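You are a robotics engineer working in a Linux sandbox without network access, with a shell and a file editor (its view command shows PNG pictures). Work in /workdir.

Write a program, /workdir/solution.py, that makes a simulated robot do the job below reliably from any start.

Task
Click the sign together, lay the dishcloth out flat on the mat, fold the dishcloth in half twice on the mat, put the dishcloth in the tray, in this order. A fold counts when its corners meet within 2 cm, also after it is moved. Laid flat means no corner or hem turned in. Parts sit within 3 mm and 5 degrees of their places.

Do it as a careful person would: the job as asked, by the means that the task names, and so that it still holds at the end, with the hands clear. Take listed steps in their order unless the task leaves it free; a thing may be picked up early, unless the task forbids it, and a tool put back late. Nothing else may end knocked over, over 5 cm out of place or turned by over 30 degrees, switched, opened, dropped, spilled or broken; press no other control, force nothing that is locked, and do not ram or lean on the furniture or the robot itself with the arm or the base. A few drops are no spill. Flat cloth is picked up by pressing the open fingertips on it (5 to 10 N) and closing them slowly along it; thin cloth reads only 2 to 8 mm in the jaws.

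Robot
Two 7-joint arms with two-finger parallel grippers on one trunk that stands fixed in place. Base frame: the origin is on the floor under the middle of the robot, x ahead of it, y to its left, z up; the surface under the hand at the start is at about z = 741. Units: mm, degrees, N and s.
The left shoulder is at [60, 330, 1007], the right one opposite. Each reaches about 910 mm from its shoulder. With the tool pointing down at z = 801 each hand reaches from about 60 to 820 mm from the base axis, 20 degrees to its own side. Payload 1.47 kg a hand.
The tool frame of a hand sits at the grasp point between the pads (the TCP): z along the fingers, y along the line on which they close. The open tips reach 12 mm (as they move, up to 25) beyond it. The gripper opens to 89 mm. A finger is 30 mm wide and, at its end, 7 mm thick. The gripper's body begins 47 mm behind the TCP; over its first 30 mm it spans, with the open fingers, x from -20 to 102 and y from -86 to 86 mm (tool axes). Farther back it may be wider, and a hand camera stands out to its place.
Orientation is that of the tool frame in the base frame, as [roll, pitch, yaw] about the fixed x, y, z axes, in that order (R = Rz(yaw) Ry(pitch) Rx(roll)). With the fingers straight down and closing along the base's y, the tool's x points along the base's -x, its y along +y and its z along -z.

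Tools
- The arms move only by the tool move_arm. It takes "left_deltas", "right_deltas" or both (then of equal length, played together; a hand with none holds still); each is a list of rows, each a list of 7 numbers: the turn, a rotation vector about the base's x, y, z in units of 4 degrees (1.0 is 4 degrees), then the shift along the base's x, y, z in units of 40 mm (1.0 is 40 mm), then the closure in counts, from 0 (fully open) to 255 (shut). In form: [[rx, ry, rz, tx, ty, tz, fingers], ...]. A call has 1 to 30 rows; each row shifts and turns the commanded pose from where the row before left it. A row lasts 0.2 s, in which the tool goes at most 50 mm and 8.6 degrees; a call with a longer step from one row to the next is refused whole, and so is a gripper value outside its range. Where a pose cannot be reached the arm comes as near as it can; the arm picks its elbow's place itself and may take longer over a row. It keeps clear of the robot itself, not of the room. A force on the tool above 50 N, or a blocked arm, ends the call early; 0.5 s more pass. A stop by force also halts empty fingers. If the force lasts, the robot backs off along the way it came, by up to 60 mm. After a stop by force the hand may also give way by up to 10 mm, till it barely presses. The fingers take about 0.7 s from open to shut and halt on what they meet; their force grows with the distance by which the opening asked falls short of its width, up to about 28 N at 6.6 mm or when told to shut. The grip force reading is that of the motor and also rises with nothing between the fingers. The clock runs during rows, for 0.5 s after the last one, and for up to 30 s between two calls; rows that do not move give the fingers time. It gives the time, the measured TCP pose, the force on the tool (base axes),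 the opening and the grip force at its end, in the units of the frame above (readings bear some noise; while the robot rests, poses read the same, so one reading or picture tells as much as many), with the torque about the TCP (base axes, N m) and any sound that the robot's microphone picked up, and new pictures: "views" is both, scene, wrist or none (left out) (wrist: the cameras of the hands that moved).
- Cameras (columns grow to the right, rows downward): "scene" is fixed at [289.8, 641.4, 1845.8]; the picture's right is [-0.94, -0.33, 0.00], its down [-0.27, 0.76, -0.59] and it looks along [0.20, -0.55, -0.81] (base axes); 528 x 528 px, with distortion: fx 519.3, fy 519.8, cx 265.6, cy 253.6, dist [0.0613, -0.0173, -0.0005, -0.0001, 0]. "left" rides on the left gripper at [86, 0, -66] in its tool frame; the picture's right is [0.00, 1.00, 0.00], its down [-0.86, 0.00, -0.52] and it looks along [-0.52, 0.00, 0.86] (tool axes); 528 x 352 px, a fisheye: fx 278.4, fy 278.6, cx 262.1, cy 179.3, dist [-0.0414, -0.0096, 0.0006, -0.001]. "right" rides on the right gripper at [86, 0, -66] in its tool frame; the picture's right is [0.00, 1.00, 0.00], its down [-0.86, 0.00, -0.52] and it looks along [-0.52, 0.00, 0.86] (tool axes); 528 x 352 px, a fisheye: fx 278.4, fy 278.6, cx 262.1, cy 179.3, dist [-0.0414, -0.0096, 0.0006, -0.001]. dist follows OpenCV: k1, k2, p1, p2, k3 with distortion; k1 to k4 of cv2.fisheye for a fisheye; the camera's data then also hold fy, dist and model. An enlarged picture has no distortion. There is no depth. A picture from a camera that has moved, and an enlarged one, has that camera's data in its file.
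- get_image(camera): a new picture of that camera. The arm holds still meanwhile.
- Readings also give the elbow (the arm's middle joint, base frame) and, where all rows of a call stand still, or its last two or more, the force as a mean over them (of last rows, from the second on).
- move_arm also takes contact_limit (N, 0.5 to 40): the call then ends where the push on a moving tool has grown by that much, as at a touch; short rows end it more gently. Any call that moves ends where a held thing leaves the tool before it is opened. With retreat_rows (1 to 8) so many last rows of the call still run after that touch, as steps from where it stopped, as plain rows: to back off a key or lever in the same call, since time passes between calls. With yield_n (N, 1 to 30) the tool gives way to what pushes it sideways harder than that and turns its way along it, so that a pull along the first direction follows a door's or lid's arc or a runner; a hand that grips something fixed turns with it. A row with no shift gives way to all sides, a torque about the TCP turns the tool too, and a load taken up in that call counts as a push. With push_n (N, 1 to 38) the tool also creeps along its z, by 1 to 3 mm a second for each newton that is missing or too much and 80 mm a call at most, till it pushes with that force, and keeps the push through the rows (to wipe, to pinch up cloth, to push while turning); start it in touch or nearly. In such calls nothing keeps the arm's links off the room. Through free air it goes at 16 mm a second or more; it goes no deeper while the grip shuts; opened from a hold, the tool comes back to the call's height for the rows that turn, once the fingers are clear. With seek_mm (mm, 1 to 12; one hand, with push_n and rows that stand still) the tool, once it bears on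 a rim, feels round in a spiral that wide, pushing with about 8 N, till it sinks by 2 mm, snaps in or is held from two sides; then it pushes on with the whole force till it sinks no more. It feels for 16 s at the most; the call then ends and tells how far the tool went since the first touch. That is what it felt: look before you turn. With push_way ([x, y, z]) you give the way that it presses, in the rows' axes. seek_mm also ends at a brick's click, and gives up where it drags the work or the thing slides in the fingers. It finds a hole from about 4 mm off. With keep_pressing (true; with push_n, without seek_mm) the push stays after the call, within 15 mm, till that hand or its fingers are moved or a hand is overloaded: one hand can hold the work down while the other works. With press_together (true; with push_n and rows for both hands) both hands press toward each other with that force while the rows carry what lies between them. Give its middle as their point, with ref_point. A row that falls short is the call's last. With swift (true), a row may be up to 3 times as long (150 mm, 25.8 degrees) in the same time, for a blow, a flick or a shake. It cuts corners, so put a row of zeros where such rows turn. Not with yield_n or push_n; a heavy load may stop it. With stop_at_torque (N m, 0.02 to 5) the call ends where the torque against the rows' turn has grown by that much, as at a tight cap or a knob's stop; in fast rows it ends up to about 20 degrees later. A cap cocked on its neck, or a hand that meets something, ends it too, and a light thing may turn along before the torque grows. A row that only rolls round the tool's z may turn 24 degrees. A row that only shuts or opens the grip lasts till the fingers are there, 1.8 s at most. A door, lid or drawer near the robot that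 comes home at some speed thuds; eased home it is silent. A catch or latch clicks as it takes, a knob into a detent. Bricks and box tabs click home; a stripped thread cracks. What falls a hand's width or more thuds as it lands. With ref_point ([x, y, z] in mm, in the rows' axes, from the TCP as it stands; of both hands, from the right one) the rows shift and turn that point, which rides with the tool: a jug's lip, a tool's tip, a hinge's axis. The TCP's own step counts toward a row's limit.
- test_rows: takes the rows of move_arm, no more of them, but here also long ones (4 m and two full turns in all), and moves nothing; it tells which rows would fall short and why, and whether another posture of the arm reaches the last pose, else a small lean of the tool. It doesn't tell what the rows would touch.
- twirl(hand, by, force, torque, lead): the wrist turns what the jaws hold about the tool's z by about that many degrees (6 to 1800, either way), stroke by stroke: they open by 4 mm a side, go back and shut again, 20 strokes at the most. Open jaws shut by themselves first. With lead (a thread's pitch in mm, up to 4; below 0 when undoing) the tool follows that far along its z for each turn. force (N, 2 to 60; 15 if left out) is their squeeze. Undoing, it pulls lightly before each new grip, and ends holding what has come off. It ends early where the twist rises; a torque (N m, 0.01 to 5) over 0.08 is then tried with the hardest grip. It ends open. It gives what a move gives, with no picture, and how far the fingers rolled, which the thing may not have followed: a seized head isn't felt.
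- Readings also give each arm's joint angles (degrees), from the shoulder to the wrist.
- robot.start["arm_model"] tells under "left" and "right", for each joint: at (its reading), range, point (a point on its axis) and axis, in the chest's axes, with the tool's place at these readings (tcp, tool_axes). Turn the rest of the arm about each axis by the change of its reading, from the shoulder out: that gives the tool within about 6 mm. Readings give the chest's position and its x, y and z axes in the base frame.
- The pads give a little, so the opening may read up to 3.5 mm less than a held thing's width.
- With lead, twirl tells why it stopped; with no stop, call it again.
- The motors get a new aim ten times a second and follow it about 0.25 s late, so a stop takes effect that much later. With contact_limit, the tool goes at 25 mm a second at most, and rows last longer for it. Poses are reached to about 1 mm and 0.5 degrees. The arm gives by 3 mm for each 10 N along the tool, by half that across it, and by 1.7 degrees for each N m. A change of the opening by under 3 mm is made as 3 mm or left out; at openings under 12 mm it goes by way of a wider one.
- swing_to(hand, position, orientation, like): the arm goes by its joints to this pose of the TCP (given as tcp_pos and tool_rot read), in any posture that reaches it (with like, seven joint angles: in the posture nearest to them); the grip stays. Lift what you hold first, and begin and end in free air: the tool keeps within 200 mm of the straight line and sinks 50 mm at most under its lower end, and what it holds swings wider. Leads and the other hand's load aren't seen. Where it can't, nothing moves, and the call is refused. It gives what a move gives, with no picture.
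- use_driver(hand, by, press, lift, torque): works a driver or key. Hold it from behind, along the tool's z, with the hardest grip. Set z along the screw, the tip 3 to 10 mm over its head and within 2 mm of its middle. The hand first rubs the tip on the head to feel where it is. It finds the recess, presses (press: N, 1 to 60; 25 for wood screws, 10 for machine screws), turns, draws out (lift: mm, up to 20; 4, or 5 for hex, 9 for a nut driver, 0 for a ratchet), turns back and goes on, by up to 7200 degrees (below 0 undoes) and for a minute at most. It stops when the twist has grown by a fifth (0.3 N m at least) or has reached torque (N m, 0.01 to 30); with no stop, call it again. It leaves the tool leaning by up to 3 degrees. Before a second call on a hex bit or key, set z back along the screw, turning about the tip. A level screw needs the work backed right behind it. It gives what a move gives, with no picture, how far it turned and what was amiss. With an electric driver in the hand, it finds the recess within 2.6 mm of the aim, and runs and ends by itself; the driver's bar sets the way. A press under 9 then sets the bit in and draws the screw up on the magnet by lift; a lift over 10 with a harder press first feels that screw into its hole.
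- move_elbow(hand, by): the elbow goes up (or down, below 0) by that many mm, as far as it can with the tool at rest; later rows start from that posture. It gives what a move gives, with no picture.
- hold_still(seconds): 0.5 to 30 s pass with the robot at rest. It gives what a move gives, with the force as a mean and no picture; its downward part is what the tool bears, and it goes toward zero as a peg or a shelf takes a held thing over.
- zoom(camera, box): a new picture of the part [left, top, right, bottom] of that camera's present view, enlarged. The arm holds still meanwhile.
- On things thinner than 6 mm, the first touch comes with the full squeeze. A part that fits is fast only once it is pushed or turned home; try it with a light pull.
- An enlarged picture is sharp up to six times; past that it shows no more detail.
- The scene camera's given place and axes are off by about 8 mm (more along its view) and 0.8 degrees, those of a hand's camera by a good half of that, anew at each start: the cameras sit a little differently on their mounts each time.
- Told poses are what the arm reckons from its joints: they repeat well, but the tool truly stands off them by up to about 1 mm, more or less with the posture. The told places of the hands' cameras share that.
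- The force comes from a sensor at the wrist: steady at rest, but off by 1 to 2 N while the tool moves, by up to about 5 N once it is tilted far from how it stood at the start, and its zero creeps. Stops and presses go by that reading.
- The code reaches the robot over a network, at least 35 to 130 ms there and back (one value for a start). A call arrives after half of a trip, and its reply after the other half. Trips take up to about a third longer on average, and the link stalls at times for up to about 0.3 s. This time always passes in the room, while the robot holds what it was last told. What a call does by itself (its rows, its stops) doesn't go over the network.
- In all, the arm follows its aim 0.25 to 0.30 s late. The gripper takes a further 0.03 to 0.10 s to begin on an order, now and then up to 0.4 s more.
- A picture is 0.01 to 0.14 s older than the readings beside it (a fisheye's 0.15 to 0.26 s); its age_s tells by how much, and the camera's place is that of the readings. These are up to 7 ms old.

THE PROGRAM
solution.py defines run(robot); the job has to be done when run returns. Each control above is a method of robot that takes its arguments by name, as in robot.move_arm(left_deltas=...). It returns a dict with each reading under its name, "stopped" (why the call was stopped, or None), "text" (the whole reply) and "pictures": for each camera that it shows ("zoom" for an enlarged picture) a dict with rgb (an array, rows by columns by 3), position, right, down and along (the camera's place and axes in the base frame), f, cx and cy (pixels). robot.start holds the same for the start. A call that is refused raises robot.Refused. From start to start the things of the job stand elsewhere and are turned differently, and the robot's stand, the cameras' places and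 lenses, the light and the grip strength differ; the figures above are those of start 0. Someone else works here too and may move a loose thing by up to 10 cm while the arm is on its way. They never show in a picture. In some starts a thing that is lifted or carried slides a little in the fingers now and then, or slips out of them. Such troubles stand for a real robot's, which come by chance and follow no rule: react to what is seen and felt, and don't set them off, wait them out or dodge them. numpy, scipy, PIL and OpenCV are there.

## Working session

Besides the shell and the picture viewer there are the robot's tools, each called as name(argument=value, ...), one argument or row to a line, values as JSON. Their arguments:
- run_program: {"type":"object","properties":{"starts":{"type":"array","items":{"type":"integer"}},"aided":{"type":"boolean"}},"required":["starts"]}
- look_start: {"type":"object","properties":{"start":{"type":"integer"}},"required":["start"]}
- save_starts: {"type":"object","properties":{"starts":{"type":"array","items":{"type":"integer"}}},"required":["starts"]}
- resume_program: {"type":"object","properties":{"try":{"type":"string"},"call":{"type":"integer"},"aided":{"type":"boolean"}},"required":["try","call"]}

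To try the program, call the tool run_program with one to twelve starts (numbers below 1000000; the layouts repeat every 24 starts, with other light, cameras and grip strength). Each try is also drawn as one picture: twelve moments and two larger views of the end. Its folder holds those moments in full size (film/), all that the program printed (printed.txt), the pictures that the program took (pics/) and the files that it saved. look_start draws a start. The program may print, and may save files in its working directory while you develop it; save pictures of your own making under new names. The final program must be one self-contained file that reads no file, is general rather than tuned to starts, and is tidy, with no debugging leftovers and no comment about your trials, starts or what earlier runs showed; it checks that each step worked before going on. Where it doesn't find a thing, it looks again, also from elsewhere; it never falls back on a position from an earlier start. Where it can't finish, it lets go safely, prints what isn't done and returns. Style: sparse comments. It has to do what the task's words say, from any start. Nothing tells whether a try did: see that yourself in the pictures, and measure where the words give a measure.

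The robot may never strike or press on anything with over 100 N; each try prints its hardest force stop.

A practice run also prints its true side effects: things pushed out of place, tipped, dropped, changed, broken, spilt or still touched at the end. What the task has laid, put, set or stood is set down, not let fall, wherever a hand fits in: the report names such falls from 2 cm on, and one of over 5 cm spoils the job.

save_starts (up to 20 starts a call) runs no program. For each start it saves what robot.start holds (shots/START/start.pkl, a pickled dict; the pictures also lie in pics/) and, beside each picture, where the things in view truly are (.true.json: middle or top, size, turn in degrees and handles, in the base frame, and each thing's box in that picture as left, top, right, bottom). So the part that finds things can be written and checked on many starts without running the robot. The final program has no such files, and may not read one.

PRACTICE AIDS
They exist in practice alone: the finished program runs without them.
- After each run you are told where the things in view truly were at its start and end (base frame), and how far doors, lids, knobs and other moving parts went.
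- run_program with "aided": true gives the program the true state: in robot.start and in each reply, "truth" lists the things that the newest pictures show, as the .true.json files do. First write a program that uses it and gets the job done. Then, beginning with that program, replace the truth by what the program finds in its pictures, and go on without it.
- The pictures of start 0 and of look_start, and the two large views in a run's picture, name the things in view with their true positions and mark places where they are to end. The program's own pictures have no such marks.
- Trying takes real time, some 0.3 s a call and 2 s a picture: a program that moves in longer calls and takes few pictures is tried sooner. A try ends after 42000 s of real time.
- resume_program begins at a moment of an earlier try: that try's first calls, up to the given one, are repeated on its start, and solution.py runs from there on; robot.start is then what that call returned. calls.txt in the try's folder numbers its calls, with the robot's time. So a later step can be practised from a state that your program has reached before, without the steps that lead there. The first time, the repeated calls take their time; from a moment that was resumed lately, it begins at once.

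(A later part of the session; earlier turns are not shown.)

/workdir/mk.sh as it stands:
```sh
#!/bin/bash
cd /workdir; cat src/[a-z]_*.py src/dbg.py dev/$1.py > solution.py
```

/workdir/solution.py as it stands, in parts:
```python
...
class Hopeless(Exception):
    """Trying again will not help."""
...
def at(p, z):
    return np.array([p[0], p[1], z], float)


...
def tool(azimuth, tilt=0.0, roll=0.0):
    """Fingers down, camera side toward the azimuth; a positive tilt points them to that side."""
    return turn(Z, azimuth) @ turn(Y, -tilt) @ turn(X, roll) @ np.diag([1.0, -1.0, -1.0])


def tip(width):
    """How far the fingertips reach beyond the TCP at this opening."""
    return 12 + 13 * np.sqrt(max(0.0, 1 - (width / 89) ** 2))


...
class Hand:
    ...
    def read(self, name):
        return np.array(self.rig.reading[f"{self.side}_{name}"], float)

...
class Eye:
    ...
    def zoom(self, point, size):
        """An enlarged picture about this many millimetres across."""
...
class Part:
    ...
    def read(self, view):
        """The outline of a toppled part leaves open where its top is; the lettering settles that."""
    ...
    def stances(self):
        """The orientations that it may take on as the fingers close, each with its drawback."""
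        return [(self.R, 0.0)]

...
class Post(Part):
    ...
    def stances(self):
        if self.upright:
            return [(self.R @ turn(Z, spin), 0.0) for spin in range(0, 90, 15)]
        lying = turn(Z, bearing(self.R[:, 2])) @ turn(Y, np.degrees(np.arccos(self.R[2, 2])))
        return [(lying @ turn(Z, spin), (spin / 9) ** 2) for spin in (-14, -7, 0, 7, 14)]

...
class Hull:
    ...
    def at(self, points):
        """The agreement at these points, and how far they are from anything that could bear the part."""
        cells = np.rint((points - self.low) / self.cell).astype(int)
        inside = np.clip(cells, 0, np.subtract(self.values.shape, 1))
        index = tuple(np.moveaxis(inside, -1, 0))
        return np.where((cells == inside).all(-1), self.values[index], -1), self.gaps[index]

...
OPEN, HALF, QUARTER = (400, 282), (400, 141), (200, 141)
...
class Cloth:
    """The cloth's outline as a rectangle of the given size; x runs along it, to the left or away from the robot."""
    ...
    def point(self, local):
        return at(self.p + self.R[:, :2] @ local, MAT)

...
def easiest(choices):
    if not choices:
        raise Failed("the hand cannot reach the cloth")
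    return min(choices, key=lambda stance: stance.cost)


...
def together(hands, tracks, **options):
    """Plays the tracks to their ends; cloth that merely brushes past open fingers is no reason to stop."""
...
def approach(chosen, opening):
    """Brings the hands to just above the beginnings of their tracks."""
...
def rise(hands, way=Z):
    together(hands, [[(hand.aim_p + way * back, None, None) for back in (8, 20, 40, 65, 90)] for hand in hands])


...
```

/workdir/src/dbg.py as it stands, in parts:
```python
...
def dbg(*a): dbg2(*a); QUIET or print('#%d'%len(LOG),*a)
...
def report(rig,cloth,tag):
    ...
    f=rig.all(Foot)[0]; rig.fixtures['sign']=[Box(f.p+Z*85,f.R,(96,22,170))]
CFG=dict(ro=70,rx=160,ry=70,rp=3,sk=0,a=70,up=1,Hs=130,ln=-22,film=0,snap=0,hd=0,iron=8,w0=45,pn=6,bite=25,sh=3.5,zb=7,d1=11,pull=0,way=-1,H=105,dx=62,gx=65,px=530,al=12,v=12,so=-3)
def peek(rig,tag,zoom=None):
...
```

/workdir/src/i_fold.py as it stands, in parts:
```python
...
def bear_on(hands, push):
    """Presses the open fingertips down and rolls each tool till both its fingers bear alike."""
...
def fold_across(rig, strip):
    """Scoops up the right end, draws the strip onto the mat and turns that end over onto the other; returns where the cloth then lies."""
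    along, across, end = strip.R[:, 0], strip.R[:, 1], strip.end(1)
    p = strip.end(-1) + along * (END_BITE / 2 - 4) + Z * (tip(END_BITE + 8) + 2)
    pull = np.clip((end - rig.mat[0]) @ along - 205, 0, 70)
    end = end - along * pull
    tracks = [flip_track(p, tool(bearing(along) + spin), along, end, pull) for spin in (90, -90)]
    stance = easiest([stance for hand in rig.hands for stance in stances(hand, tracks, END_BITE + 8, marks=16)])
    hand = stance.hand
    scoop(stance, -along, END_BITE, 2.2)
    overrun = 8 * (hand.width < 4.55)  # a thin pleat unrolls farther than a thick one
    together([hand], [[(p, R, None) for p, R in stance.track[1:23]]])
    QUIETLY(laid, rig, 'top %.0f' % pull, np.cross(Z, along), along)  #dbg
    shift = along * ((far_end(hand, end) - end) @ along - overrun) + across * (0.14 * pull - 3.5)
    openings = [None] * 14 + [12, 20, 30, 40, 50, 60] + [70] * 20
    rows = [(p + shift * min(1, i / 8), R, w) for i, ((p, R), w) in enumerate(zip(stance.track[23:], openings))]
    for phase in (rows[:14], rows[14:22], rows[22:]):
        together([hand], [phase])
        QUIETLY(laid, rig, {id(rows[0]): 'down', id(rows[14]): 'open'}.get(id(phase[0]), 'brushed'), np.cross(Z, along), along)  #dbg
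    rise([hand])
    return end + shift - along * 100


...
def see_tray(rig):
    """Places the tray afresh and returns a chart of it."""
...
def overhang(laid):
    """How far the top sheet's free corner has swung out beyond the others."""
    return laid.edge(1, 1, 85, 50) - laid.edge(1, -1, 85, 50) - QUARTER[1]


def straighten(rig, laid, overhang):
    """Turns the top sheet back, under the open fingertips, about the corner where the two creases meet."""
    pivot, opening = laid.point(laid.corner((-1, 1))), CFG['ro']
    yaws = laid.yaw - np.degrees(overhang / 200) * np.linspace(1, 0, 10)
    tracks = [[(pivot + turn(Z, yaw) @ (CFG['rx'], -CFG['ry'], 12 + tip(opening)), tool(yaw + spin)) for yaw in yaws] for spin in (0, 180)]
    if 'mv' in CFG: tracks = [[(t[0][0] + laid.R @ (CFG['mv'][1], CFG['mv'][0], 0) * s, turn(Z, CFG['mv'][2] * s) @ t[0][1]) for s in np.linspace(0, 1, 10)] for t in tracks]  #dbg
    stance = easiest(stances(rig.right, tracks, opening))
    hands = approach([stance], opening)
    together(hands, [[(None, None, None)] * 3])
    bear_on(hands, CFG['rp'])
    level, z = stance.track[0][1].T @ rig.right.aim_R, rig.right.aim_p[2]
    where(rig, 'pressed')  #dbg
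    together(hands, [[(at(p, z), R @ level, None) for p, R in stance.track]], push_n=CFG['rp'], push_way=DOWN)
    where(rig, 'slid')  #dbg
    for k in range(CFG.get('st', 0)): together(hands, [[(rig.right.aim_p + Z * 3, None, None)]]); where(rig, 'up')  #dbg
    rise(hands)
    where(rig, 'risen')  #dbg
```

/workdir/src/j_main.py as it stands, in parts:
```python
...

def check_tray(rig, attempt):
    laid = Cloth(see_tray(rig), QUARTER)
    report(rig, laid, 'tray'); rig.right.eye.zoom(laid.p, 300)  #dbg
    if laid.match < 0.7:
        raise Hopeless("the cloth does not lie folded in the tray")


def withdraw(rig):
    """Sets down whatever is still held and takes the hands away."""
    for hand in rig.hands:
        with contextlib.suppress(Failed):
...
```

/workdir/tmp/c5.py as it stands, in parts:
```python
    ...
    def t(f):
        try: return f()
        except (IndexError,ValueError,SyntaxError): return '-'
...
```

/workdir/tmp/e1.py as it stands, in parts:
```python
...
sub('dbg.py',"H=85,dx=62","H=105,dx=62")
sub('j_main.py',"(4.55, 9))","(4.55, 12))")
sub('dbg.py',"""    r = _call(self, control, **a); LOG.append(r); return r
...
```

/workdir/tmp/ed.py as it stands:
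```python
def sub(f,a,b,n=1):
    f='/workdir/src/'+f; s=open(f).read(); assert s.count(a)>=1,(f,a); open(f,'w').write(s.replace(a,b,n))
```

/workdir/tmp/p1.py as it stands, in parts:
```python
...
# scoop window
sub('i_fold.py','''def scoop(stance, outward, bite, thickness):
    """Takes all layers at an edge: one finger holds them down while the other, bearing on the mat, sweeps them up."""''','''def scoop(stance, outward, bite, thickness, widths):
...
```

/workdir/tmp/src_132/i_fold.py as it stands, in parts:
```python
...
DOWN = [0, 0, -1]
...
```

```bash
cd /workdir; cat tmp/ed.py; cat src/h_cloth.py | sed -n 1,200p; cat tmp/c5.py
```

```text
def sub(f,a,b,n=1):
    f='/workdir/src/'+f; s=open(f).read(); assert s.count(a)>=1,(f,a); open(f,'w').write(s.replace(a,b,n))


# ---------------------------------------------------------------- seeing the cloth

OPEN, HALF, QUARTER = (400, 282), (400, 141), (200, 141)
CORNERS = np.array([(-1, -1), (1, -1), (1, 1), (-1, 1)])


class Cloth:
    """The cloth's outline as a rectangle of the given size; x runs along it, to the left or away from the robot."""

    def __init__(self, chart, size):
        fabric, ground = chart.layer("cloth", MAT + 1), sum(chart.layer(shade, MAT + 1) for shade in ("mat", "table", "tray"))
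        ground = np.minimum(ground, 1)
        mask = largest(grown(grown(grown(fabric > 0.5, 3), -8), 5))
        self.size, self.spots = np.array(size, float), np.c_[chart.grid[mask], np.full(mask.sum(), MAT)]
        self.match, self.p, self.yaw = chart.slab(np.float32(mask) - ground, size, range(-44, 136, 4))
        fall = np.dstack(np.gradient(cv2.GaussianBlur(np.float32(mask), (0, 0), 1.5)))
        rim = mask & ~grown(mask, -CELL) & grown(ground > 0.5, 8)
        self.rim = (chart.grid[rim] - unit(fall[rim] + 1e-9) * CELL / 2 - self.p[:2]) @ self.R[:2, :2]
        self.corners = np.array([self.point(self.corner(signs)) for signs in CORNERS])

    R = property(lambda self: turn(Z, self.yaw))
    area = property(lambda self: len(self.spots) * CELL ** 2)
    widths = property(lambda self: norm(self.corners[[0, 1]] - self.corners[[3, 2]]))

    @property
    def warp(self):
        """How far the worst corner lies from that of a true rectangle."""
        ideal, seen = (CORNERS * self.size / 2) @ (1, 1j), (self.corners - self.corners.mean(0)) @ (1, 1j, 0)
        return np.abs(seen - ideal * np.exp(1j * np.angle(np.vdot(ideal, seen)))).max()

    def is_neat(self, match=0.88):
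        return self.match > match and 0.9 < self.area / self.size.prod() < 1.15

    def point(self, local):
        return at(self.p + self.R[:, :2] @ local, MAT)

    def edge(self, axis, sign, place, reach=40):
        """Where the outline crosses this axis on this side, at a place along the other axis."""
        across, along = self.rim[:, axis], self.rim[:, 1 - axis]
        near = ((np.abs(across - sign * self.size[axis] / 2) < 25) & (np.abs(along - place) < reach)
                & (np.abs(along) < self.size[1 - axis] / 2 - 14))
        if near.sum() < 8:
            return sign * self.size[axis] / 2
        return least_squares(lambda v: v[0] + v[1] * (along[near] - place) - across[near],
                             (np.median(across[near]), 0), loss="soft_l1").x[0]

    def end(self, sign):
        """The middle of one end of the folded cloth, reckoned from the crease."""
        across = self.edge(1, 1, sign * (self.size[0] / 2 - 35)) - CFG['a']
        return self.point((self.edge(0, sign, across, 25), across))

    def corner(self, signs):
        return np.array([self.edge(axis, signs[axis], signs[1 - axis] * self.size[1 - axis] / 2, 90) for axis in (0, 1)])

    def trace_corners(self, yaw):
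        """Takes the outline's own tips for those corners that a rectangle at about this angle misses."""
        tips = self.spots[(self.spots @ turn(Z, yaw)[:, :2] @ CORNERS.T).argmax(0)]
        self.corners = np.where(norm(self.corners - tips)[:, None] < 16, self.corners, tips)

    def twist(self, i, yaw):
        """How far a corner points away from where it would in a flat cloth at this angle; nothing if that is little."""
        around = self.spots[norm(self.spots - self.corners[i]) < 90]
        twist = wrap(bearing(self.corners[i] - around.mean(0)) - bearing(CORNERS[i]) - yaw)
        return twist * (abs(twist) > 12)


def look_down(hand, place):
    """A list with a wide picture of this place from above; it is empty if the hand cannot get there."""
    spots = hand.eye.vantages(place, (0, hand.outward(place)), (31, 40, 50), (400,), 12)
    hand.grip(89)
    for spot in sorted(spots, key=lambda spot: spot[3] + 10 * spot[1][2, 2] + 4 * abs(spot[1][1, 0]))[:2]:
        with contextlib.suppress(Failed):
            hand.go(*spot[:3])
            return [hand.eye.wide()]
    return []


def bare_chart(rig, views, rightmost=-np.inf):
    if not views:
        raise Failed("no camera can be brought over the cloth")
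    chart = Chart(views, np.maximum(rig.low - 12, (-np.inf, rightmost)), rig.high)
    mask_known(rig, chart)
    return chart


def see_cloth(rig, centre, size):
    """Measures the cloth in a picture by each hand."""
    views = []
    for hand in rig.hands:
        hand.other.park()
        views += look_down(hand, centre + Y * hand.sign * size[0] / 5)
    return Cloth(bare_chart(rig, views), size)


# ---------------------------------------------------------------- laying the cloth out

Stance = collections.namedtuple("Stance", "cost hand track posture bodies")


def lead(R):
    """The way back from a touch: straight up, or along the tool if that leans far."""
    return np.where(R[..., 2:, 2] < -0.9, Z, -R[..., 2])


def stances(hand, tracks, opening, drawbacks=0, marks=7, ignore=(), least=4):
    """Those tracks of poses that the arm can follow, the easiest first."""
    marks = np.linspace(0, len(tracks[0]) - 1, marks).astype(int)
    p, R = (np.array([[track[i][k] for track in tracks] for i in marks]) for k in (0, 1))
    first, worst = hand.chain.postures(p[0] + lead(R[0]) * 60, R[0])
    q, bodies = first, []
    for pose in zip(p, R):
        q, strain = hand.chain.solve(*pose, q, relax=6)
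        worst = np.maximum(worst, strain)
        bodies.append(hand.body(q, opening))
    bodies = np.stack(bodies, 1)
    gap = hand.rig.clearance(np.concatenate([hand.body(first, opening)[:, None], bodies], 1), ignore, floor=False).min(1)
    cost = worst + np.maximum(0, 25 - gap) / 3 + drawbacks
    return [Stance(cost[i], hand, tracks[i], first[i], bodies[i]) for i in cost.argsort() if worst[i] < 15 and gap[i] > least]


def easiest(choices):
    if not choices:
        raise Failed("the hand cannot reach the cloth")
    return min(choices, key=lambda stance: stance.cost)


def best_pair(lefts, rights, apart=45):
    """The easiest two stances in which the arms keep apart."""
    for pair in sorted(itertools.product(lefts, rights), key=lambda pair: pair[0].cost + pair[1].cost)[:1500]:
        a, b = (stance.bodies[:, stance.bodies[0, :, 3] > 10] for stance in pair)
        if (norm(a[:, :, None, :3] - b[:, None, :, :3]) - a[:, :, None, 3] - b[:, None, :, 3]).min() > apart:
            return pair
    raise Failed("the hands cannot reach the cloth")


def together(hands, tracks, **options):
    """Plays the tracks to their ends; cloth that merely brushes past open fingers is no reason to stop."""
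    rig = hands[0].rig
    while tracks[0]:
        stopped = rig.play(dict(zip(hands, tracks)), **options)
        if stopped and ("left the tool" not in stopped or all(track[0][2] is None and hand.opening == 0
                                                              for hand, track in zip(hands, tracks))):
            raise Failed(stopped)
        tracks = [track[max(1, rig.rows_played - 2 * bool(stopped)):] for track in tracks]


def approach(chosen, opening):
    """Brings the hands to just above the beginnings of their tracks."""
    hands = [stance.hand for stance in chosen]
    order = sorted(chosen, key=lambda stance: stance.hand.sign * stance.track[0][0][1])
    order[0].hand.other.park()
    for stance in order:
        p, R = stance.track[0]
        stance.hand.grip(opening)
        stance.hand.go(p + lead(R) * 60, R, stance.posture)
    together(hands, [[(stance.track[0][0] + lead(stance.track[0][1]) * back, None, None) for back in (40, 22, 10, 5, 5)] for stance in chosen])
    return hands


def rise(hands, way=Z):
    together(hands, [[(hand.aim_p + way * back, None, None) for back in (8, 20, 40, 65, 90)] for hand in hands])


def pressings(hand, way, places):
    """Stances for pressing on one of these places of the cloth (along, across, drawback) as it goes its way."""
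    tracks, drawbacks = [], []
    for (along, across, drawback), spin, tilt in itertools.product(places, range(0, 360, 45), (0, 22)):
        tips = [at(pose, MAT) + turn(Z, pose[2]) @ (along, across, 0) for pose in way]
        tools = [tool(pose[2] + spin, tilt) for pose in way]
        if min(p[0] for p in tips) > hand.rig.low[0] + 36:
            tracks.append([(p - R[:, 2] * tip(45) + Z * 15 * sin(tilt), R) for p, R in zip(tips, tools)])
            drawbacks.append(drawback + tilt / 3)
    return stances(hand, tracks, 45, np.array(drawbacks)) if tracks else []


def slide(chosen, opening=45):
    """Draws what lies under the fingertips along."""
    hands = approach(chosen, opening)
    press = dict(push_n=6, push_way=DOWN)
    together(hands, [[(None, None, None)] * 5 for _ in hands], **press)
    together(hands, [[(at(p, stance.hand.aim_p[2]), R, None) for p, R in stance.track] for stance in chosen], **press)
    rise(hands, lead(hands[0].aim_R))


def uncover(rig):
    """Draws the cloth back from the parts, as far as it can hang over the table's edge without sliding off."""
    if rig.uncovered:
        return
    cloth = see_cloth(rig, rig.mat[0] + Y * 350, OPEN)
    report(rig, cloth, 'cover')  #dbg
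    far = (cloth.corners[1] + cloth.corners[2]) / 2
    pull = min(85, far[0] - rig.low[0] - 250)
    if pull > 20 and abs(cloth.yaw) < 40:
        way = np.linspace(at(cloth.p, cloth.yaw), at(cloth.p - X * pull, cloth.yaw), 8)
        choices = []
        for hand in rig.hands:
            sides = hand.sign * np.array([105, 75, 45])
            alongs = (rig.low[0] + 42 + pull - cloth.p[0] + sides * sin(cloth.yaw)) / cos(cloth.yaw)
import sys,glob,numpy as np
for r in sys.argv[1:]:
  for d in sorted(glob.glob('/workdir/runs/%s_start*'%r)):
    try: L=[l.split()[1:] for l in open(d+'/log.txt')]
    except OSError: continue
    g=lambda k,n=None:[w for w in L if w and w[0]==k and (n is None or len(w)==n)]
    def t(f):
        try: return f()
        except (IndexError,ValueError,SyntaxError): return '-'
    F=lambda a:str(a).replace(' ','')
    lay=lambda k:[w for w in g(k,3) if w[2][0]=='y'][-1]
    Q=[w for w in g('quarter') if 'SPREAD' in w]; T=[w for w in g('tray') if 'SPREAD' in w]
    print(d.split('start')[-1],t(lambda:''.join(g('CFG')[0][1:]).replace('=','')),'sh',t(lambda:g('shear')[-1][1]),t(lambda:''.join(g('pinch')[-1][1:])),t(lambda:''.join([w for w in g('strip') if 'yaw' in w][-1][-2:])),t(lambda:g('far')[-1][1][0]),'p'+t(lambda:g('top')[-1][1]),'sc',' '.join('%.0f/%.0f'%(float(w[1]),float(w[2])) for w in g('scoop')),
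      'O',t(lambda:F(eval(lay('open')[1])[2])),'drag',t(lambda:int(lay('brushed')[2][1:])-int(lay('open')[2][1:])),'Q',t(lambda:F(eval(Q[0][-3])[1:])),t(lambda:Q[0][-1]),'>',t(lambda:Q[-1][-3]),t(lambda:Q[-1][-1]),'T',t(lambda:T[-1][-3]),t(lambda:T[-1][-1]),t(lambda:T[-1][1]))
```

```bash
cd /workdir/tmp; python3 - <<'P'
from ed import sub
s=open('/workdir/src/i_fold.py').read()
i=s.index('def straighten(')
s=s[:i]+'''def straighten(rig, laid):
    """Strokes the top sheet toward the open end, which pulls a twist out of it."""
    hand, opening = rig.right, 70
    way = [laid.point((60 + d, -12)) + Z * (12 + tip(opening)) for d in range(9)]
    stance = easiest(stances(hand, [[(p, tool(laid.yaw + spin)) for p in way] for spin in (0, 180)], opening))
    approach([stance], opening)
    together([hand], [[(None, None, None)] * 3])
    bear_on([hand], 3)
    together([hand], [[(at(p, hand.aim_p[2]), None, None) for p in way]], push_n=3, push_way=DOWN)
    rise([hand])
'''
open('/workdir/src/i_fold.py','w').write(s)
sub('i_fold.py',"overrun = 8 * (hand.width < 4.55)  # a thin pleat unrolls farther than a thick one","overrun = 0 if 4.55 < hand.width < 8.5 else 8  # a thin pleat or a bunched end unrolls farther")
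sub('j_main.py','''def check_tray(rig, attempt):
    laid = Cloth(see_tray(rig), QUARTER)
    report(rig, laid, 'tray'); rig.right.eye.zoom(laid.p, 300)  #dbg
    if laid.match < 0.7:
        raise Hopeless("the cloth does not lie folded in the tray")
''','''def check_tray(rig, attempt):
    for strokes_left in (1, 0):
        laid = Cloth(see_tray(rig), QUARTER)
        report(rig, laid, 'tray'); dbg('over %.0f' % overhang(laid)); rig.right.eye.zoom(laid.p, 300)  #dbg
        if laid.match < 0.7:
            raise Hopeless("the cloth does not lie folded in the tray")
        if overhang(laid) < CFG['ov'] or attempt or not strokes_left:
            return
        straighten(rig, laid)
''')
sub('dbg.py',"ro=70,rx=160,ry=70,rp=3,","ov=7,")
sub('dbg.py',"dx=62","dx=72")
s=open('c5.py').read()
s=s.replace("'T',t(lambda:T[-1][-3])","'T',t(lambda:T[0][-3]),t(lambda:T[0][-1]),'ov',*[w[1] for w in g('over')],t(lambda:T[-1][-3])")
open('c5.py','w').write(s)
P
cd ..; echo '* ov=-99' > dev/cfgs.txt; ./mk.sh e69; python3 -m pyflakes solution.py | head
```

```text
python3.13: No module named pyflakes
```

run_program(
  starts=[72,73,74,76,77,78,79,80,82,85,89,90],
  aided=true,
)

```text
start 72: the program ran to its end; ended at 305 s after 171 calls; force stops 0; side effects: none; picture: runs/176_start72/film.png
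truly, at the start (base frame, mm): card frame middle [678.0, -317.0, 769.0], turned -164.0 degrees; offer card middle [693.0, 149.0, 778.0], turned -87.0 degrees; header clip middle [689.0, 272.0, 755.0], turned 82.0 degrees; sign post middle [685.0, -209.0, 749.0], turned 176.0 degrees; sign post middle [670.0, -111.0, 749.0], turned 98.0 degrees; dishcloth middle [458.0, 253.0, 739.0], its own corners [[316.0, 462.0, 741.0], [273.0, 199.0, 674.0], [592.0, 52.0, 742.0], [691.0, 315.0, 741.0]], 100% lying open; mat top [490.0, -100.0, 741.0], turned -90.0 degrees; show tray top [545.0, -543.0, 744.0], turned -80.0 degrees
truly, at the end (base frame, mm): card frame middle [678.0, -317.0, 769.0], turned -164.0 degrees; offer card middle [693.0, 149.0, 778.0], turned -87.0 degrees; header clip middle [689.0, 272.0, 755.0], turned 82.0 degrees; sign post middle [685.0, -206.0, 749.0], turned 86.0 degrees; sign post middle [670.0, -111.0, 749.0], turned 98.0 degrees; dishcloth middle [566.0, -533.0, 751.0], its own corners [[614.0, -432.0, 757.0], [601.0, -425.0, 756.0], [606.0, -425.0, 755.0], [608.0, -429.0, 748.0]], 27% lying open; mat top [490.0, -100.0, 741.0], turned -90.0 degrees; show tray top [545.0, -543.0, 744.0], turned -80.0 degrees; tray middle [545.0, -543.0, 771.0], turned -80.0 degrees

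start 73: the program ran to its end; ended at 321 s after 175 calls; force stops 0; side effects: none; picture: runs/176_start73/film.png
truly, at the start (base frame, mm): card frame middle [697.0, -111.0, 769.0], turned 155.0 degrees; offer card middle [720.0, 269.0, 778.0], turned -76.0 degrees; header clip middle [720.0, 394.0, 755.0], turned -136.0 degrees; sign post middle [685.0, 221.0, 750.0], turned -93.0 degrees; sign post middle [765.0, 160.0, 749.0], turned -97.0 degrees; dishcloth middle [477.0, 346.0, 741.0], its own corners [[274.0, 496.0, 736.0], [271.0, 214.0, 738.0], [672.0, 204.0, 741.0], [676.0, 479.0, 741.0]], 100% lying open; mat top [490.0, 0.0, 741.0], turned -90.0 degrees; show tray top [533.0, -393.0, 744.0], turned -91.0 degrees; card block middle [718.0, 269.0, 750.0], turned -76.0 degrees; tray middle [533.0, -393.0, 771.0], turned -91.0 degrees; sign foot middle [715.0, 100.0, 752.0], turned -90.0 degrees
truly, at the end (base frame, mm): card frame middle [697.0, -111.0, 769.0], turned 155.0 degrees; offer card middle [718.0, 270.0, 778.0], turned -75.0 degrees; header clip middle [720.0, 394.0, 755.0], turned -136.0 degrees; sign post middle [652.0, 222.0, 750.0], turned 97.0 degrees; sign post middle [765.0, 160.0, 749.0], turned -97.0 degrees; dishcloth middle [493.0, -384.0, 749.0], its own corners [[554.0, -287.0, 754.0], [556.0, -287.0, 752.0], [558.0, -287.0, 751.0], [561.0, -291.0, 745.0]], 27% lying open; mat top [490.0, 0.0, 741.0], turned -90.0 degrees; show tray top [533.0, -393.0, 744.0], turned -92.0 degrees; tray middle [533.0, -393.0, 772.0], turned -92.0 degrees

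start 74: the program ran to its end; ended at 298 s after 168 calls; force stops 0; side effects: none; picture: runs/176_start74/film.png
truly, at the start (base frame, mm): card frame middle [746.0, -218.0, 768.0], turned 42.0 degrees; offer card middle [724.0, 163.0, 778.0], turned -62.0 degrees; header clip middle [749.0, 254.0, 755.0], turned -138.0 degrees; sign post middle [667.0, -189.0, 749.0], turned -68.0 degrees; dishcloth middle [449.0, 237.0, 739.0], its own corners [[273.0, 397.0, 711.0], [276.0, 119.0, 690.0], [634.0, 90.0, 742.0], [655.0, 361.0, 741.0]], 95% lying open; mat top [490.0, -100.0, 741.0], turned -90.0 degrees; show tray top [610.0, -449.0, 744.0], turned -94.0 degrees; card block middle [723.0, 162.0, 750.0], turned -62.0 degrees; sign foot middle [715.0, 0.0, 752.0], turned -90.0 degrees
truly, at the end (base frame, mm): card frame middle [746.0, -218.0, 768.0], turned 42.0 degrees; offer card middle [724.0, 163.0, 778.0], turned -62.0 degrees; header clip middle [749.0, 254.0, 755.0], turned -138.0 degrees; sign post middle [615.0, 198.0, 749.0], turned 124.0 degrees; sign post middle [667.0, -189.0, 749.0], turned -68.0 degrees; dishcloth middle [540.0, -436.0, 750.0], its own corners [[596.0, -335.0, 758.0], [590.0, -337.0, 755.0], [594.0, -337.0, 754.0], [597.0, -340.0, 748.0]], 27% lying open; mat top [490.0, -100.0, 741.0], turned -90.0 degrees; show tray top [610.0, -446.0, 744.0], turned -94.0 degrees; tray middle [610.0, -446.0, 772.0], turned -94.0 degrees

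start 76: the program ran to its end; ended at 340 s after 188 calls; force stops 0; side effects: none; picture: runs/176_start76/film.png
truly, at the start (base frame, mm): card frame middle [619.0, -209.0, 769.0], turned 18.0 degrees; offer card middle [644.0, 78.0, 778.0], turned -92.0 degrees; header clip middle [706.0, 148.0, 755.0], turned 96.0 degrees; sign post middle [659.0, -328.0, 749.0], turned 115.0 degrees; sign post middle [742.0, -320.0, 749.0], turned -153.0 degrees; dishcloth middle [402.0, 270.0, 739.0], its own corners [[249.0, 472.0, 741.0], [223.0, 204.0, 671.0], [547.0, 77.0, 742.0], [631.0, 345.0, 741.0]], 100% lying open; mat top [440.0, -150.0, 741.0], turned -90.0 degrees; show tray top [490.0, -585.0, 744.0], turned -92.0 degrees
truly, at the end (base frame, mm): card frame middle [619.0, -209.0, 769.0], turned 18.0 degrees; offer card middle [644.0, 78.0, 778.0], turned -92.0 degrees; header clip middle [706.0, 148.0, 755.0], turned 96.0 degrees; sign post middle [659.0, -328.0, 749.0], turned 115.0 degrees; sign post middle [742.0, -320.0, 749.0], turned -153.0 degrees; dishcloth middle [419.0, -575.0, 750.0], its own corners [[495.0, -488.0, 753.0], [480.0, -479.0, 755.0], [482.0, -477.0, 754.0], [483.0, -479.0, 750.0]], 27% lying open; mat top [440.0, -150.0, 741.0], turned -90.0 degrees; show tray top [490.0, -585.0, 744.0], turned -92.0 degrees; tray middle [490.0, -585.0, 772.0], turned -92.0 degrees

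start 77: the program ran to its end; ended at 297 s after 171 calls; force stops 0; side effects: none; picture: runs/176_start77/film.png
truly, at the start (base frame, mm): card frame middle [683.0, -55.0, 768.0], turned -178.0 degrees; offer card middle [697.0, 162.0, 778.0], turned -103.0 degrees; header clip middle [634.0, 251.0, 755.0], turned 95.0 degrees; sign post middle [738.0, -223.0, 749.0], turned 125.0 degrees; sign post middle [677.0, -166.0, 749.0], turned -86.0 degrees; dishcloth middle [400.0, 307.0, 739.0], its own corners [[221.0, 406.0, 675.0], [227.0, 132.0, 738.0], [622.0, 213.0, 741.0], [561.0, 488.0, 741.0]], 100% lying open; mat top [440.0, -50.0, 741.0], turned -90.0 degrees; show tray top [524.0, -487.0, 744.0], turned -81.0 degrees; sign foot middle [665.0, 50.0, 752.0], turned -90.0 degrees; card block middle [696.0, 162.0, 750.0], turned -103.0 degrees; tray middle [524.0, -487.0, 771.0], turned -81.0 degrees
truly, at the end (base frame, mm): card frame middle [683.0, -55.0, 768.0], turned -178.0 degrees; offer card middle [697.0, 162.0, 778.0], turned -103.0 degrees; header clip middle [634.0, 251.0, 755.0], turned 95.0 degrees; sign post middle [738.0, -223.0, 749.0], turned 125.0 degrees; sign post middle [677.0, -166.0, 749.0], turned -86.0 degrees; dishcloth middle [520.0, -481.0, 749.0], its own corners [[571.0, -375.0, 754.0], [562.0, -375.0, 755.0], [564.0, -372.0, 754.0], [565.0, -376.0, 748.0]], 27% lying open; mat top [440.0, -50.0, 741.0], turned -90.0 degrees; show tray top [524.0, -487.0, 744.0], turned -81.0 degrees; tray middle [524.0, -487.0, 771.0], turned -81.0 degrees

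start 78: the program ran to its end; ended at 337 s after 181 calls; force stops 0; side effects: none; picture: runs/176_start78/film.png
truly, at the start (base frame, mm): card frame middle [730.0, -184.0, 768.0], turned 11.0 degrees; offer card middle [705.0, 273.0, 778.0], turned -88.0 degrees; header clip middle [632.0, 271.0, 755.0], turned 58.0 degrees; sign post middle [732.0, 163.0, 749.0], turned -108.0 degrees; sign post middle [698.0, 32.0, 749.0], turned -12.0 degrees; dishcloth middle [421.0, 375.0, 740.0], its own corners [[241.0, 553.0, 741.0], [213.0, 275.0, 709.0], [593.0, 205.0, 742.0], [638.0, 483.0, 741.0]], 100% lying open; mat top [440.0, 50.0, 741.0], turned -90.0 degrees; show tray top [475.0, -394.0, 744.0], turned -90.0 degrees; tray middle [475.0, -394.0, 771.0], turned -90.0 degrees; sign foot middle [665.0, 150.0, 752.0], turned -90.0 degrees; card block middle [703.0, 273.0, 750.0], turned -88.0 degrees
truly, at the end (base frame, mm): card frame middle [730.0, -184.0, 768.0], turned 11.0 degrees; offer card middle [705.0, 273.0, 778.0], turned -88.0 degrees; header clip middle [632.0, 271.0, 755.0], turned 58.0 degrees; sign post middle [732.0, 163.0, 749.0], turned -108.0 degrees; sign post middle [698.0, 32.0, 749.0], turned -12.0 degrees; dishcloth middle [447.0, -389.0, 750.0], its own corners [[509.0, -293.0, 756.0], [507.0, -292.0, 749.0], [510.0, -289.0, 747.0], [511.0, -293.0, 745.0]], 27% lying open; mat top [440.0, 50.0, 741.0], turned -90.0 degrees; show tray top [475.0, -394.0, 744.0], turned -90.0 degrees; tray middle [475.0, -394.0, 771.0], turned -90.0 degrees

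start 79: the program ran to its end; ended at 335 s after 180 calls; force stops 0; side effects: none; picture: runs/176_start79/film.png
truly, at the start (base frame, mm): card frame middle [712.0, -244.0, 768.0], turned 175.0 degrees; offer card middle [581.0, 219.0, 778.0], turned -60.0 degrees; header clip middle [592.0, 334.0, 755.0], turned -137.0 degrees; sign post middle [651.0, -147.0, 749.0], turned -98.0 degrees; sign post middle [597.0, -94.0, 749.0], turned 95.0 degrees; dishcloth middle [361.0, 337.0, 739.0], its own corners [[212.0, 542.0, 741.0], [173.0, 276.0, 679.0], [502.0, 141.0, 742.0], [592.0, 407.0, 741.0]], 100% lying open; mat top [390.0, -50.0, 741.0], turned -90.0 degrees; show tray top [499.0, -434.0, 744.0], turned -95.0 degrees; card block middle [579.0, 218.0, 750.0], turned -60.0 degrees; sign foot middle [615.0, 50.0, 752.0], turned -90.0 degrees; leaflet middle [812.0, 90.0, 873.0], turned -90.0 degrees
truly, at the end (base frame, mm): card frame middle [712.0, -244.0, 768.0], turned 175.0 degrees; offer card middle [581.0, 219.0, 778.0], turned -60.0 degrees; header clip middle [585.0, 335.0, 755.0], turned -144.0 degrees; sign post middle [651.0, -147.0, 749.0], turned -98.0 degrees; sign post middle [597.0, -94.0, 749.0], turned 95.0 degrees; dishcloth middle [435.0, -426.0, 750.0], its own corners [[500.0, -331.0, 760.0], [498.0, -331.0, 748.0], [499.0, -330.0, 746.0], [503.0, -334.0, 745.0]], 26% lying open; mat top [390.0, -50.0, 741.0], turned -90.0 degrees; show tray top [499.0, -434.0, 744.0], turned -95.0 degrees; tray middle [499.0, -434.0, 771.0], turned -95.0 degrees

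start 80: the program ran to its end; ended at 410 s after 217 calls; force stops 0; side effects: none; picture: runs/176_start80/film.png
truly, at the start (base frame, mm): card frame middle [684.0, -127.0, 768.0], turned -114.0 degrees; offer card middle [679.0, 257.0, 778.0], turned -88.0 degrees; header clip middle [702.0, 403.0, 755.0], turned 6.0 degrees; sign post middle [610.0, 261.0, 749.0], turned -27.0 degrees; sign post middle [803.0, -183.0, 749.0], turned 130.0 degrees; dishcloth middle [409.0, 314.0, 740.0], its own corners [[273.0, 526.0, 741.0], [222.0, 265.0, 677.0], [545.0, 121.0, 742.0], [633.0, 347.0, 741.0]], 97% lying open; mat top [440.0, 0.0, 741.0], turned -90.0 degrees; show tray top [522.0, -421.0, 744.0], turned -87.0 degrees; card block middle [677.0, 256.0, 750.0], turned -88.0 degrees; sign foot middle [665.0, 100.0, 752.0], turned -90.0 degrees; tray middle [522.0, -421.0, 771.0], turned -87.0 degrees
truly, at the end (base frame, mm): card frame middle [684.0, -127.0, 768.0], turned -114.0 degrees; offer card middle [679.0, 257.0, 778.0], turned -88.0 degrees; header clip middle [702.0, 403.0, 755.0], turned 6.0 degrees; sign post middle [610.0, 261.0, 749.0], turned -27.0 degrees; sign post middle [803.0, -183.0, 749.0], turned 130.0 degrees; dishcloth middle [473.0, -415.0, 749.0], its own corners [[535.0, -318.0, 758.0], [530.0, -315.0, 751.0], [535.0, -314.0, 749.0], [537.0, -320.0, 745.0]], 26% lying open; mat top [440.0, 0.0, 741.0], turned -90.0 degrees; show tray top [522.0, -421.0, 744.0], turned -87.0 degrees; tray middle [522.0, -421.0, 772.0], turned -87.0 degrees

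start 82: the program ran to its end; ended at 318 s after 175 calls; force stops 0; side effects: none; picture: runs/176_start82/film.png
truly, at the start (base frame, mm): card frame middle [700.0, -240.0, 768.0], turned -79.0 degrees; offer card middle [743.0, 162.0, 778.0], turned -100.0 degrees; header clip middle [721.0, 269.0, 755.0], turned -3.0 degrees; sign post middle [676.0, -98.0, 750.0], turned -20.0 degrees; sign post middle [767.0, -70.0, 749.0], turned 109.0 degrees; dishcloth middle [461.0, 312.0, 740.0], its own corners [[267.0, 431.0, 698.0], [274.0, 153.0, 736.0], [673.0, 198.0, 741.0], [637.0, 477.0, 741.0]], 100% lying open; mat top [490.0, -50.0, 741.0], turned -90.0 degrees; show tray top [592.0, -472.0, 744.0], turned -91.0 degrees; sign foot middle [715.0, 50.0, 752.0], turned -90.0 degrees
truly, at the end (base frame, mm): card frame middle [700.0, -240.0, 768.0], turned -79.0 degrees; offer card middle [743.0, 162.0, 778.0], turned -100.0 degrees; header clip middle [721.0, 269.0, 755.0], turned -3.0 degrees; sign post middle [676.0, -98.0, 750.0], turned -20.0 degrees; sign post middle [767.0, -70.0, 749.0], turned 109.0 degrees; dishcloth middle [516.0, -465.0, 750.0], its own corners [[576.0, -369.0, 757.0], [574.0, -367.0, 751.0], [579.0, -365.0, 750.0], [581.0, -370.0, 745.0]], 27% lying open; mat top [490.0, -50.0, 741.0], turned -90.0 degrees; show tray top [592.0, -471.0, 744.0], turned -91.0 degrees; tray middle [592.0, -471.0, 772.0], turned -91.0 degrees

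start 85: the program ran to its end; ended at 358 s after 189 calls; force stops 0; side effects: none; picture: runs/176_start85/film.png
truly, at the start (base frame, mm): card frame middle [709.0, -202.0, 768.0], turned -128.0 degrees; offer card middle [615.0, 223.0, 778.0], turned -64.0 degrees; header clip middle [547.0, 405.0, 755.0], turned 57.0 degrees; sign post middle [599.0, -66.0, 775.0], turned -109.0 degrees; sign post middle [591.0, -142.0, 749.0], turned -141.0 degrees; dishcloth middle [373.0, 349.0, 742.0], its own corners [[222.0, 549.0, 741.0], [165.0, 282.0, 697.0], [521.0, 160.0, 742.0], [585.0, 426.0, 751.0]], 100% lying open; mat top [390.0, -50.0, 741.0], turned -90.0 degrees; show tray top [501.0, -437.0, 744.0], turned -84.0 degrees; card block middle [613.0, 223.0, 750.0], turned -64.0 degrees; sign foot middle [615.0, 50.0, 752.0], turned -90.0 degrees; tray middle [501.0, -437.0, 771.0], turned -84.0 degrees; leaflet middle [774.0, 87.0, 873.0], turned -91.0 degrees
truly, at the end (base frame, mm): card frame middle [709.0, -202.0, 768.0], turned -128.0 degrees; offer card middle [615.0, 223.0, 778.0], turned -64.0 degrees; header clip middle [547.0, 405.0, 755.0], turned 57.0 degrees; sign post middle [599.0, -66.0, 775.0], turned -109.0 degrees; sign post middle [591.0, -142.0, 749.0], turned -141.0 degrees; dishcloth middle [441.0, -435.0, 749.0], its own corners [[491.0, -333.0, 757.0], [488.0, -332.0, 751.0], [496.0, -331.0, 749.0], [498.0, -334.0, 745.0]], 27% lying open; mat top [390.0, -50.0, 741.0], turned -90.0 degrees; show tray top [501.0, -437.0, 744.0], turned -84.0 degrees; tray middle [501.0, -437.0, 772.0], turned -84.0 degrees

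start 89: the program ran to its end; ended at 332 s after 179 calls; force stops 0; side effects: none; picture: runs/176_start89/film.png
truly, at the start (base frame, mm): card frame middle [640.0, -146.0, 769.0], turned -168.0 degrees; offer card middle [687.0, 216.0, 778.0], turned -70.0 degrees; header clip middle [716.0, 326.0, 755.0], turned -90.0 degrees; sign post middle [650.0, -49.0, 749.0], turned 162.0 degrees; sign post middle [723.0, -103.0, 749.0], turned -98.0 degrees; dishcloth middle [384.0, 328.0, 736.0], its own corners [[230.0, 485.0, 689.0], [228.0, 206.0, 674.0], [569.0, 178.0, 742.0], [584.0, 459.0, 741.0]], 92% lying open; mat top [440.0, 0.0, 741.0], turned -90.0 degrees; show tray top [495.0, -425.0, 744.0], turned -99.0 degrees; tray middle [495.0, -425.0, 771.0], turned -99.0 degrees; card block middle [686.0, 216.0, 750.0], turned -70.0 degrees; sign foot middle [665.0, 100.0, 752.0], turned -90.0 degrees; leaflet middle [860.0, 113.0, 873.0], turned -88.0 degrees; stock carton middle [870.0, -520.0, 795.0], turned -90.0 degrees
truly, at the end (base frame, mm): card frame middle [640.0, -146.0, 769.0], turned -168.0 degrees; offer card middle [687.0, 216.0, 778.0], turned -70.0 degrees; header clip middle [716.0, 326.0, 755.0], turned -90.0 degrees; sign post middle [650.0, -49.0, 749.0], turned 162.0 degrees; sign post middle [723.0, -103.0, 749.0], turned -98.0 degrees; dishcloth middle [424.0, -405.0, 750.0], its own corners [[498.0, -317.0, 754.0], [499.0, -317.0, 749.0], [502.0, -317.0, 748.0], [502.0, -321.0, 745.0]], 26% lying open; mat top [440.0, 0.0, 741.0], turned -90.0 degrees; show tray top [495.0, -423.0, 744.0], turned -100.0 degrees; tray middle [495.0, -423.0, 772.0], turned -100.0 degrees

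start 90: the program ran to its end; ended at 322 s after 178 calls; force stops 0; side effects: none; picture: runs/176_start90/film.png
truly, at the start (base frame, mm): card frame middle [701.0, 25.0, 768.0], turned 112.0 degrees; offer card middle [765.0, 292.0, 778.0], turned -102.0 degrees; header clip middle [727.0, 407.0, 755.0], turned -135.0 degrees; sign post middle [688.0, 313.0, 749.0], turned -3.0 degrees; sign post middle [674.0, -82.0, 750.0], turned 31.0 degrees; dishcloth middle [455.0, 448.0, 739.0], its own corners [[269.0, 574.0, 696.0], [268.0, 294.0, 726.0], [664.0, 328.0, 741.0], [637.0, 608.0, 741.0]], 100% lying open; mat top [490.0, 50.0, 741.0], turned -90.0 degrees; show tray top [561.0, -386.0, 744.0], turned -88.0 degrees; sign foot middle [715.0, 150.0, 752.0], turned -90.0 degrees; card block middle [763.0, 292.0, 750.0], turned -102.0 degrees
truly, at the end (base frame, mm): card frame middle [701.0, 25.0, 768.0], turned 112.0 degrees; offer card middle [765.0, 292.0, 778.0], turned -102.0 degrees; header clip middle [727.0, 407.0, 755.0], turned -135.0 degrees; sign post middle [688.0, 313.0, 749.0], turned -3.0 degrees; sign post middle [674.0, -82.0, 750.0], turned 31.0 degrees; dishcloth middle [503.0, -380.0, 751.0], its own corners [[552.0, -277.0, 757.0], [557.0, -282.0, 754.0], [558.0, -278.0, 754.0], [560.0, -281.0, 748.0]], 26% lying open; mat top [490.0, 50.0, 741.0], turned -90.0 degrees; show tray top [561.0, -386.0, 744.0], turned -88.0 degrees; tray middle [561.0, -386.0, 771.0], turned -88.0 degrees
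```

```bash
cd /workdir; python3 tmp/c5.py 176 | sed 's/ov-99 //'; cat tmp/rect2.py; cd tmp; rm -f a.png; python3 rect2.py 176 -2,-1; ls -la a.png
```

```text
72 sh [9,16] [2.4,2.4] [1,-4][6,-5] r p0 sc 8/6 4/3 O [13,-13,20] drag 10 Q [[6,6,0],[13,4,13]] 21 > [[1,-4,-2],[7,5,0],[10,1,11]] 17 T [[-1,-5,-4],[4,-1,1],[-6,-11,7]] 15 ov 6 6 [[-1,-4,-7],[5,1,1],[-6,-9,2]] 15 m0.89
73 sh [6,11] [2.5,2.5] [1,-7][5,-8] l p17 sc 6/6 5/4 O [4,0,14] drag 18 Q [[-2,5,2],[4,5,11]] 17 > [[0,-6,-1],[-1,5,2],[-1,1,10]] 13 T [[-2,-5,-1],[3,0,2],[0,-4,9]] 10 ov -3 -3 [[-3,-4,-6],[2,0,1],[4,0,3]] 12 m0.90
74 sh [5,6] [3.2,3.2] [0,-3][5,-5] r p61 sc 7/6 4/4 O [8,-6,18] drag 10 Q [[4,5,0],[8,8,12]] 19 > [[2,-3,-2],[5,5,0],[0,3,11]] 14 T [[-3,-5,-7],[3,-1,1],[-2,-5,8]] 15 ov -9 -8 [[-3,-3,-6],[4,1,1],[-2,2,4]] 11 m0.88
76 sh [9,18] [4.3,2.3] [0,-1][3,-5] r p2 sc 8/6 7/4 O [5,-2,15] drag 2 Q [[1,3,1],[8,11,9]] 18 > [[0,-2,-2],[1,3,1],[0,6,7]] 12 T [[0,-3,-2],[2,-4,2],[-15,-17,5]] 23 ov 12 12 [[-1,-2,-4],[2,-2,1],[-13,-11,-1]] 18 m0.98
77 sh [5,11] [2.4,2.4] [0,-5][6,-7] r p0 sc 7/6 4/4 O [8,-8,16] drag 4 Q [[2,0,2],[10,8,9]] 20 > [[0,-6,-2],[1,-1,1],[-5,0,4]] 10 T [[0,-4,-2],[3,-3,2],[-6,-5,6]] 10 ov 6 6 [[0,-4,-6],[3,-3,1],[-6,-4,0]] 9 m0.92
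78 sh [3,10] [2.4,2.4] [1,-5][3,-7] l p0 sc 8/6 7/3 O [9,-1,12] drag 23 Q [[3,3,3],[8,2,11]] 16 > [[1,-5,-2],[4,3,0],[4,-1,9]] 12 T [[-1,-5,-2],[3,-3,2],[1,-5,10]] 12 ov -2 -2 [[-1,-4,-2],[3,-3,2],[1,-4,9]] 11 m0.89
79 sh [10,17] [2.4,2.4] [0,-2][5,-6] r p25 sc 8/7 4/4 O [7,-11,17] drag 1 Q [[2,1,1],[11,13,11]] 23 > [[0,-2,-2],[2,1,0],[0,6,9]] 14 T [[-4,-5,-1],[2,-2,2],[0,-2,15]] 17 ov -5 -4 [[-4,-4,-1],[1,-1,2],[-1,-1,14]] 16 m0.89
80 sh [3,11] [2.4,3.6] [-1,-5][3,-7] r p0 sc 8/6 4/4 O [6,-9,18] drag 1 Q [[3,2,2],[9,11,12]] 22 > [[0,-5,-2],[2,2,0],[0,5,9]] 15 T [[-3,-6,-1],[4,0,2],[-1,-3,13]] 14 ov -2 -3 [[-2,-6,-4],[5,-1,2],[0,-4,9]] 13 m0.88
82 sh [6,10] [2.4,2.4] [-2,-5][5,-7] r p0 sc 8/6 4/3 O [9,-2,16] drag 1 Q [[3,3,1],[8,2,10]] 17 > [[-1,-5,-1],[4,4,1],[5,1,10]] 14 T [[-2,-5,-1],[5,-2,2],[3,-4,13]] 15 ov -9 -8 [[-2,-5,-5],[5,-2,1],[3,-4,7]] 13 m0.87
85 sh [15,12] [2.3,2.3] [-3,-6][4,-6] r p16 sc 8/6 4/4 O [8,-6,19] drag 1 Q [[3,5,2],[10,11,12]] 24 > [[-2,-6,-1],[2,5,1],[-1,4,10]] 15 T [[-2,-3,-1],[8,0,2],[4,-3,13]] 15 ov -3 -2 [[-2,-3,-4],[8,0,2],[5,-1,8]] 14 m0.90
89 sh [6,14] [5.9,2.5] [-1,-4][5,-6] l p2 sc 8/6 6/3 O [9,6,13] drag 28 Q [[2,8,0],[9,8,11]] 19 > [[-1,-4,-1],[2,8,1],[3,3,9]] 13 T [[-1,-4,-2],[3,1,1],[-1,-4,8]] 10 ov -2 -7 [[-1,-4,-3],[3,0,1],[4,-1,6]] 11 m0.86
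90 sh [4,12] [2.4,3.2] [-3,-5][5,-8] l p0 sc 6/6 4/3 O [5,0,13] drag 30 Q [[1,2,1],[6,3,11]] 17 > [[-2,-5,-1],[1,3,1],[1,-1,9]] 11 T [[-2,-5,-1],[1,-6,2],[-5,-12,8]] 15 ov 2 -3 [[-2,-3,-6],[1,-4,0],[6,2,3]] 13 m0.87
from lib import *
import sys
run=sys.argv[1]; which=[int(k) for k in sys.argv[2].split(',')]; ims=[]
for k in which:
  for d in sorted(glob.glob('/workdir/runs/%s_start*'%run)):
    f=sorted(glob.glob(d+'/pics/*zoom.png'))[k]
    v=picview(f,np.zeros(6)); r,g,b=np.log(cv2.GaussianBlur(v.rgb,(0,0),1)+4).transpose(2,0,1); red=(r-g)>np.percentile(r-g,10)+0.4
    m=largest(cv2.morphologyEx(np.uint8(red),cv2.MORPH_CLOSE,np.ones((75,75))))
    P=v.onto(np.argwhere(m)[:,::-1],752); c=P.mean(0); S=2.0
    (_,_,a)=cv2.minAreaRect(np.float32(P[::7,:2])); a=wrap(a,90); A=turn(Z,a)
    us,vs=np.meshgrid(95-np.arange(190*S)/S,125-np.arange(64*S)/S,indexing='ij')
    Q=np.dstack([us,vs,us*0])@A.T+at(c,755 if k==-1 else 748)
    im=cv2.remap(v.rgb,np.float32(v.project(Q)),None,cv2.INTER_CUBIC).clip(0,255); im=(255*(im/255)**.75).astype(np.uint8).copy()
    cv2.line(im,(5,372),(5+int(20*S),372),(0,0,255),3); cv2.putText(im,d.split('start')[-1],(5,20),0,.7,(255,0,255),2); ims.append(im)
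save('a.png',ims,12,1536)
-rw-r--r-- 1 agent agent 1601992 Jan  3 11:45 a.png
```

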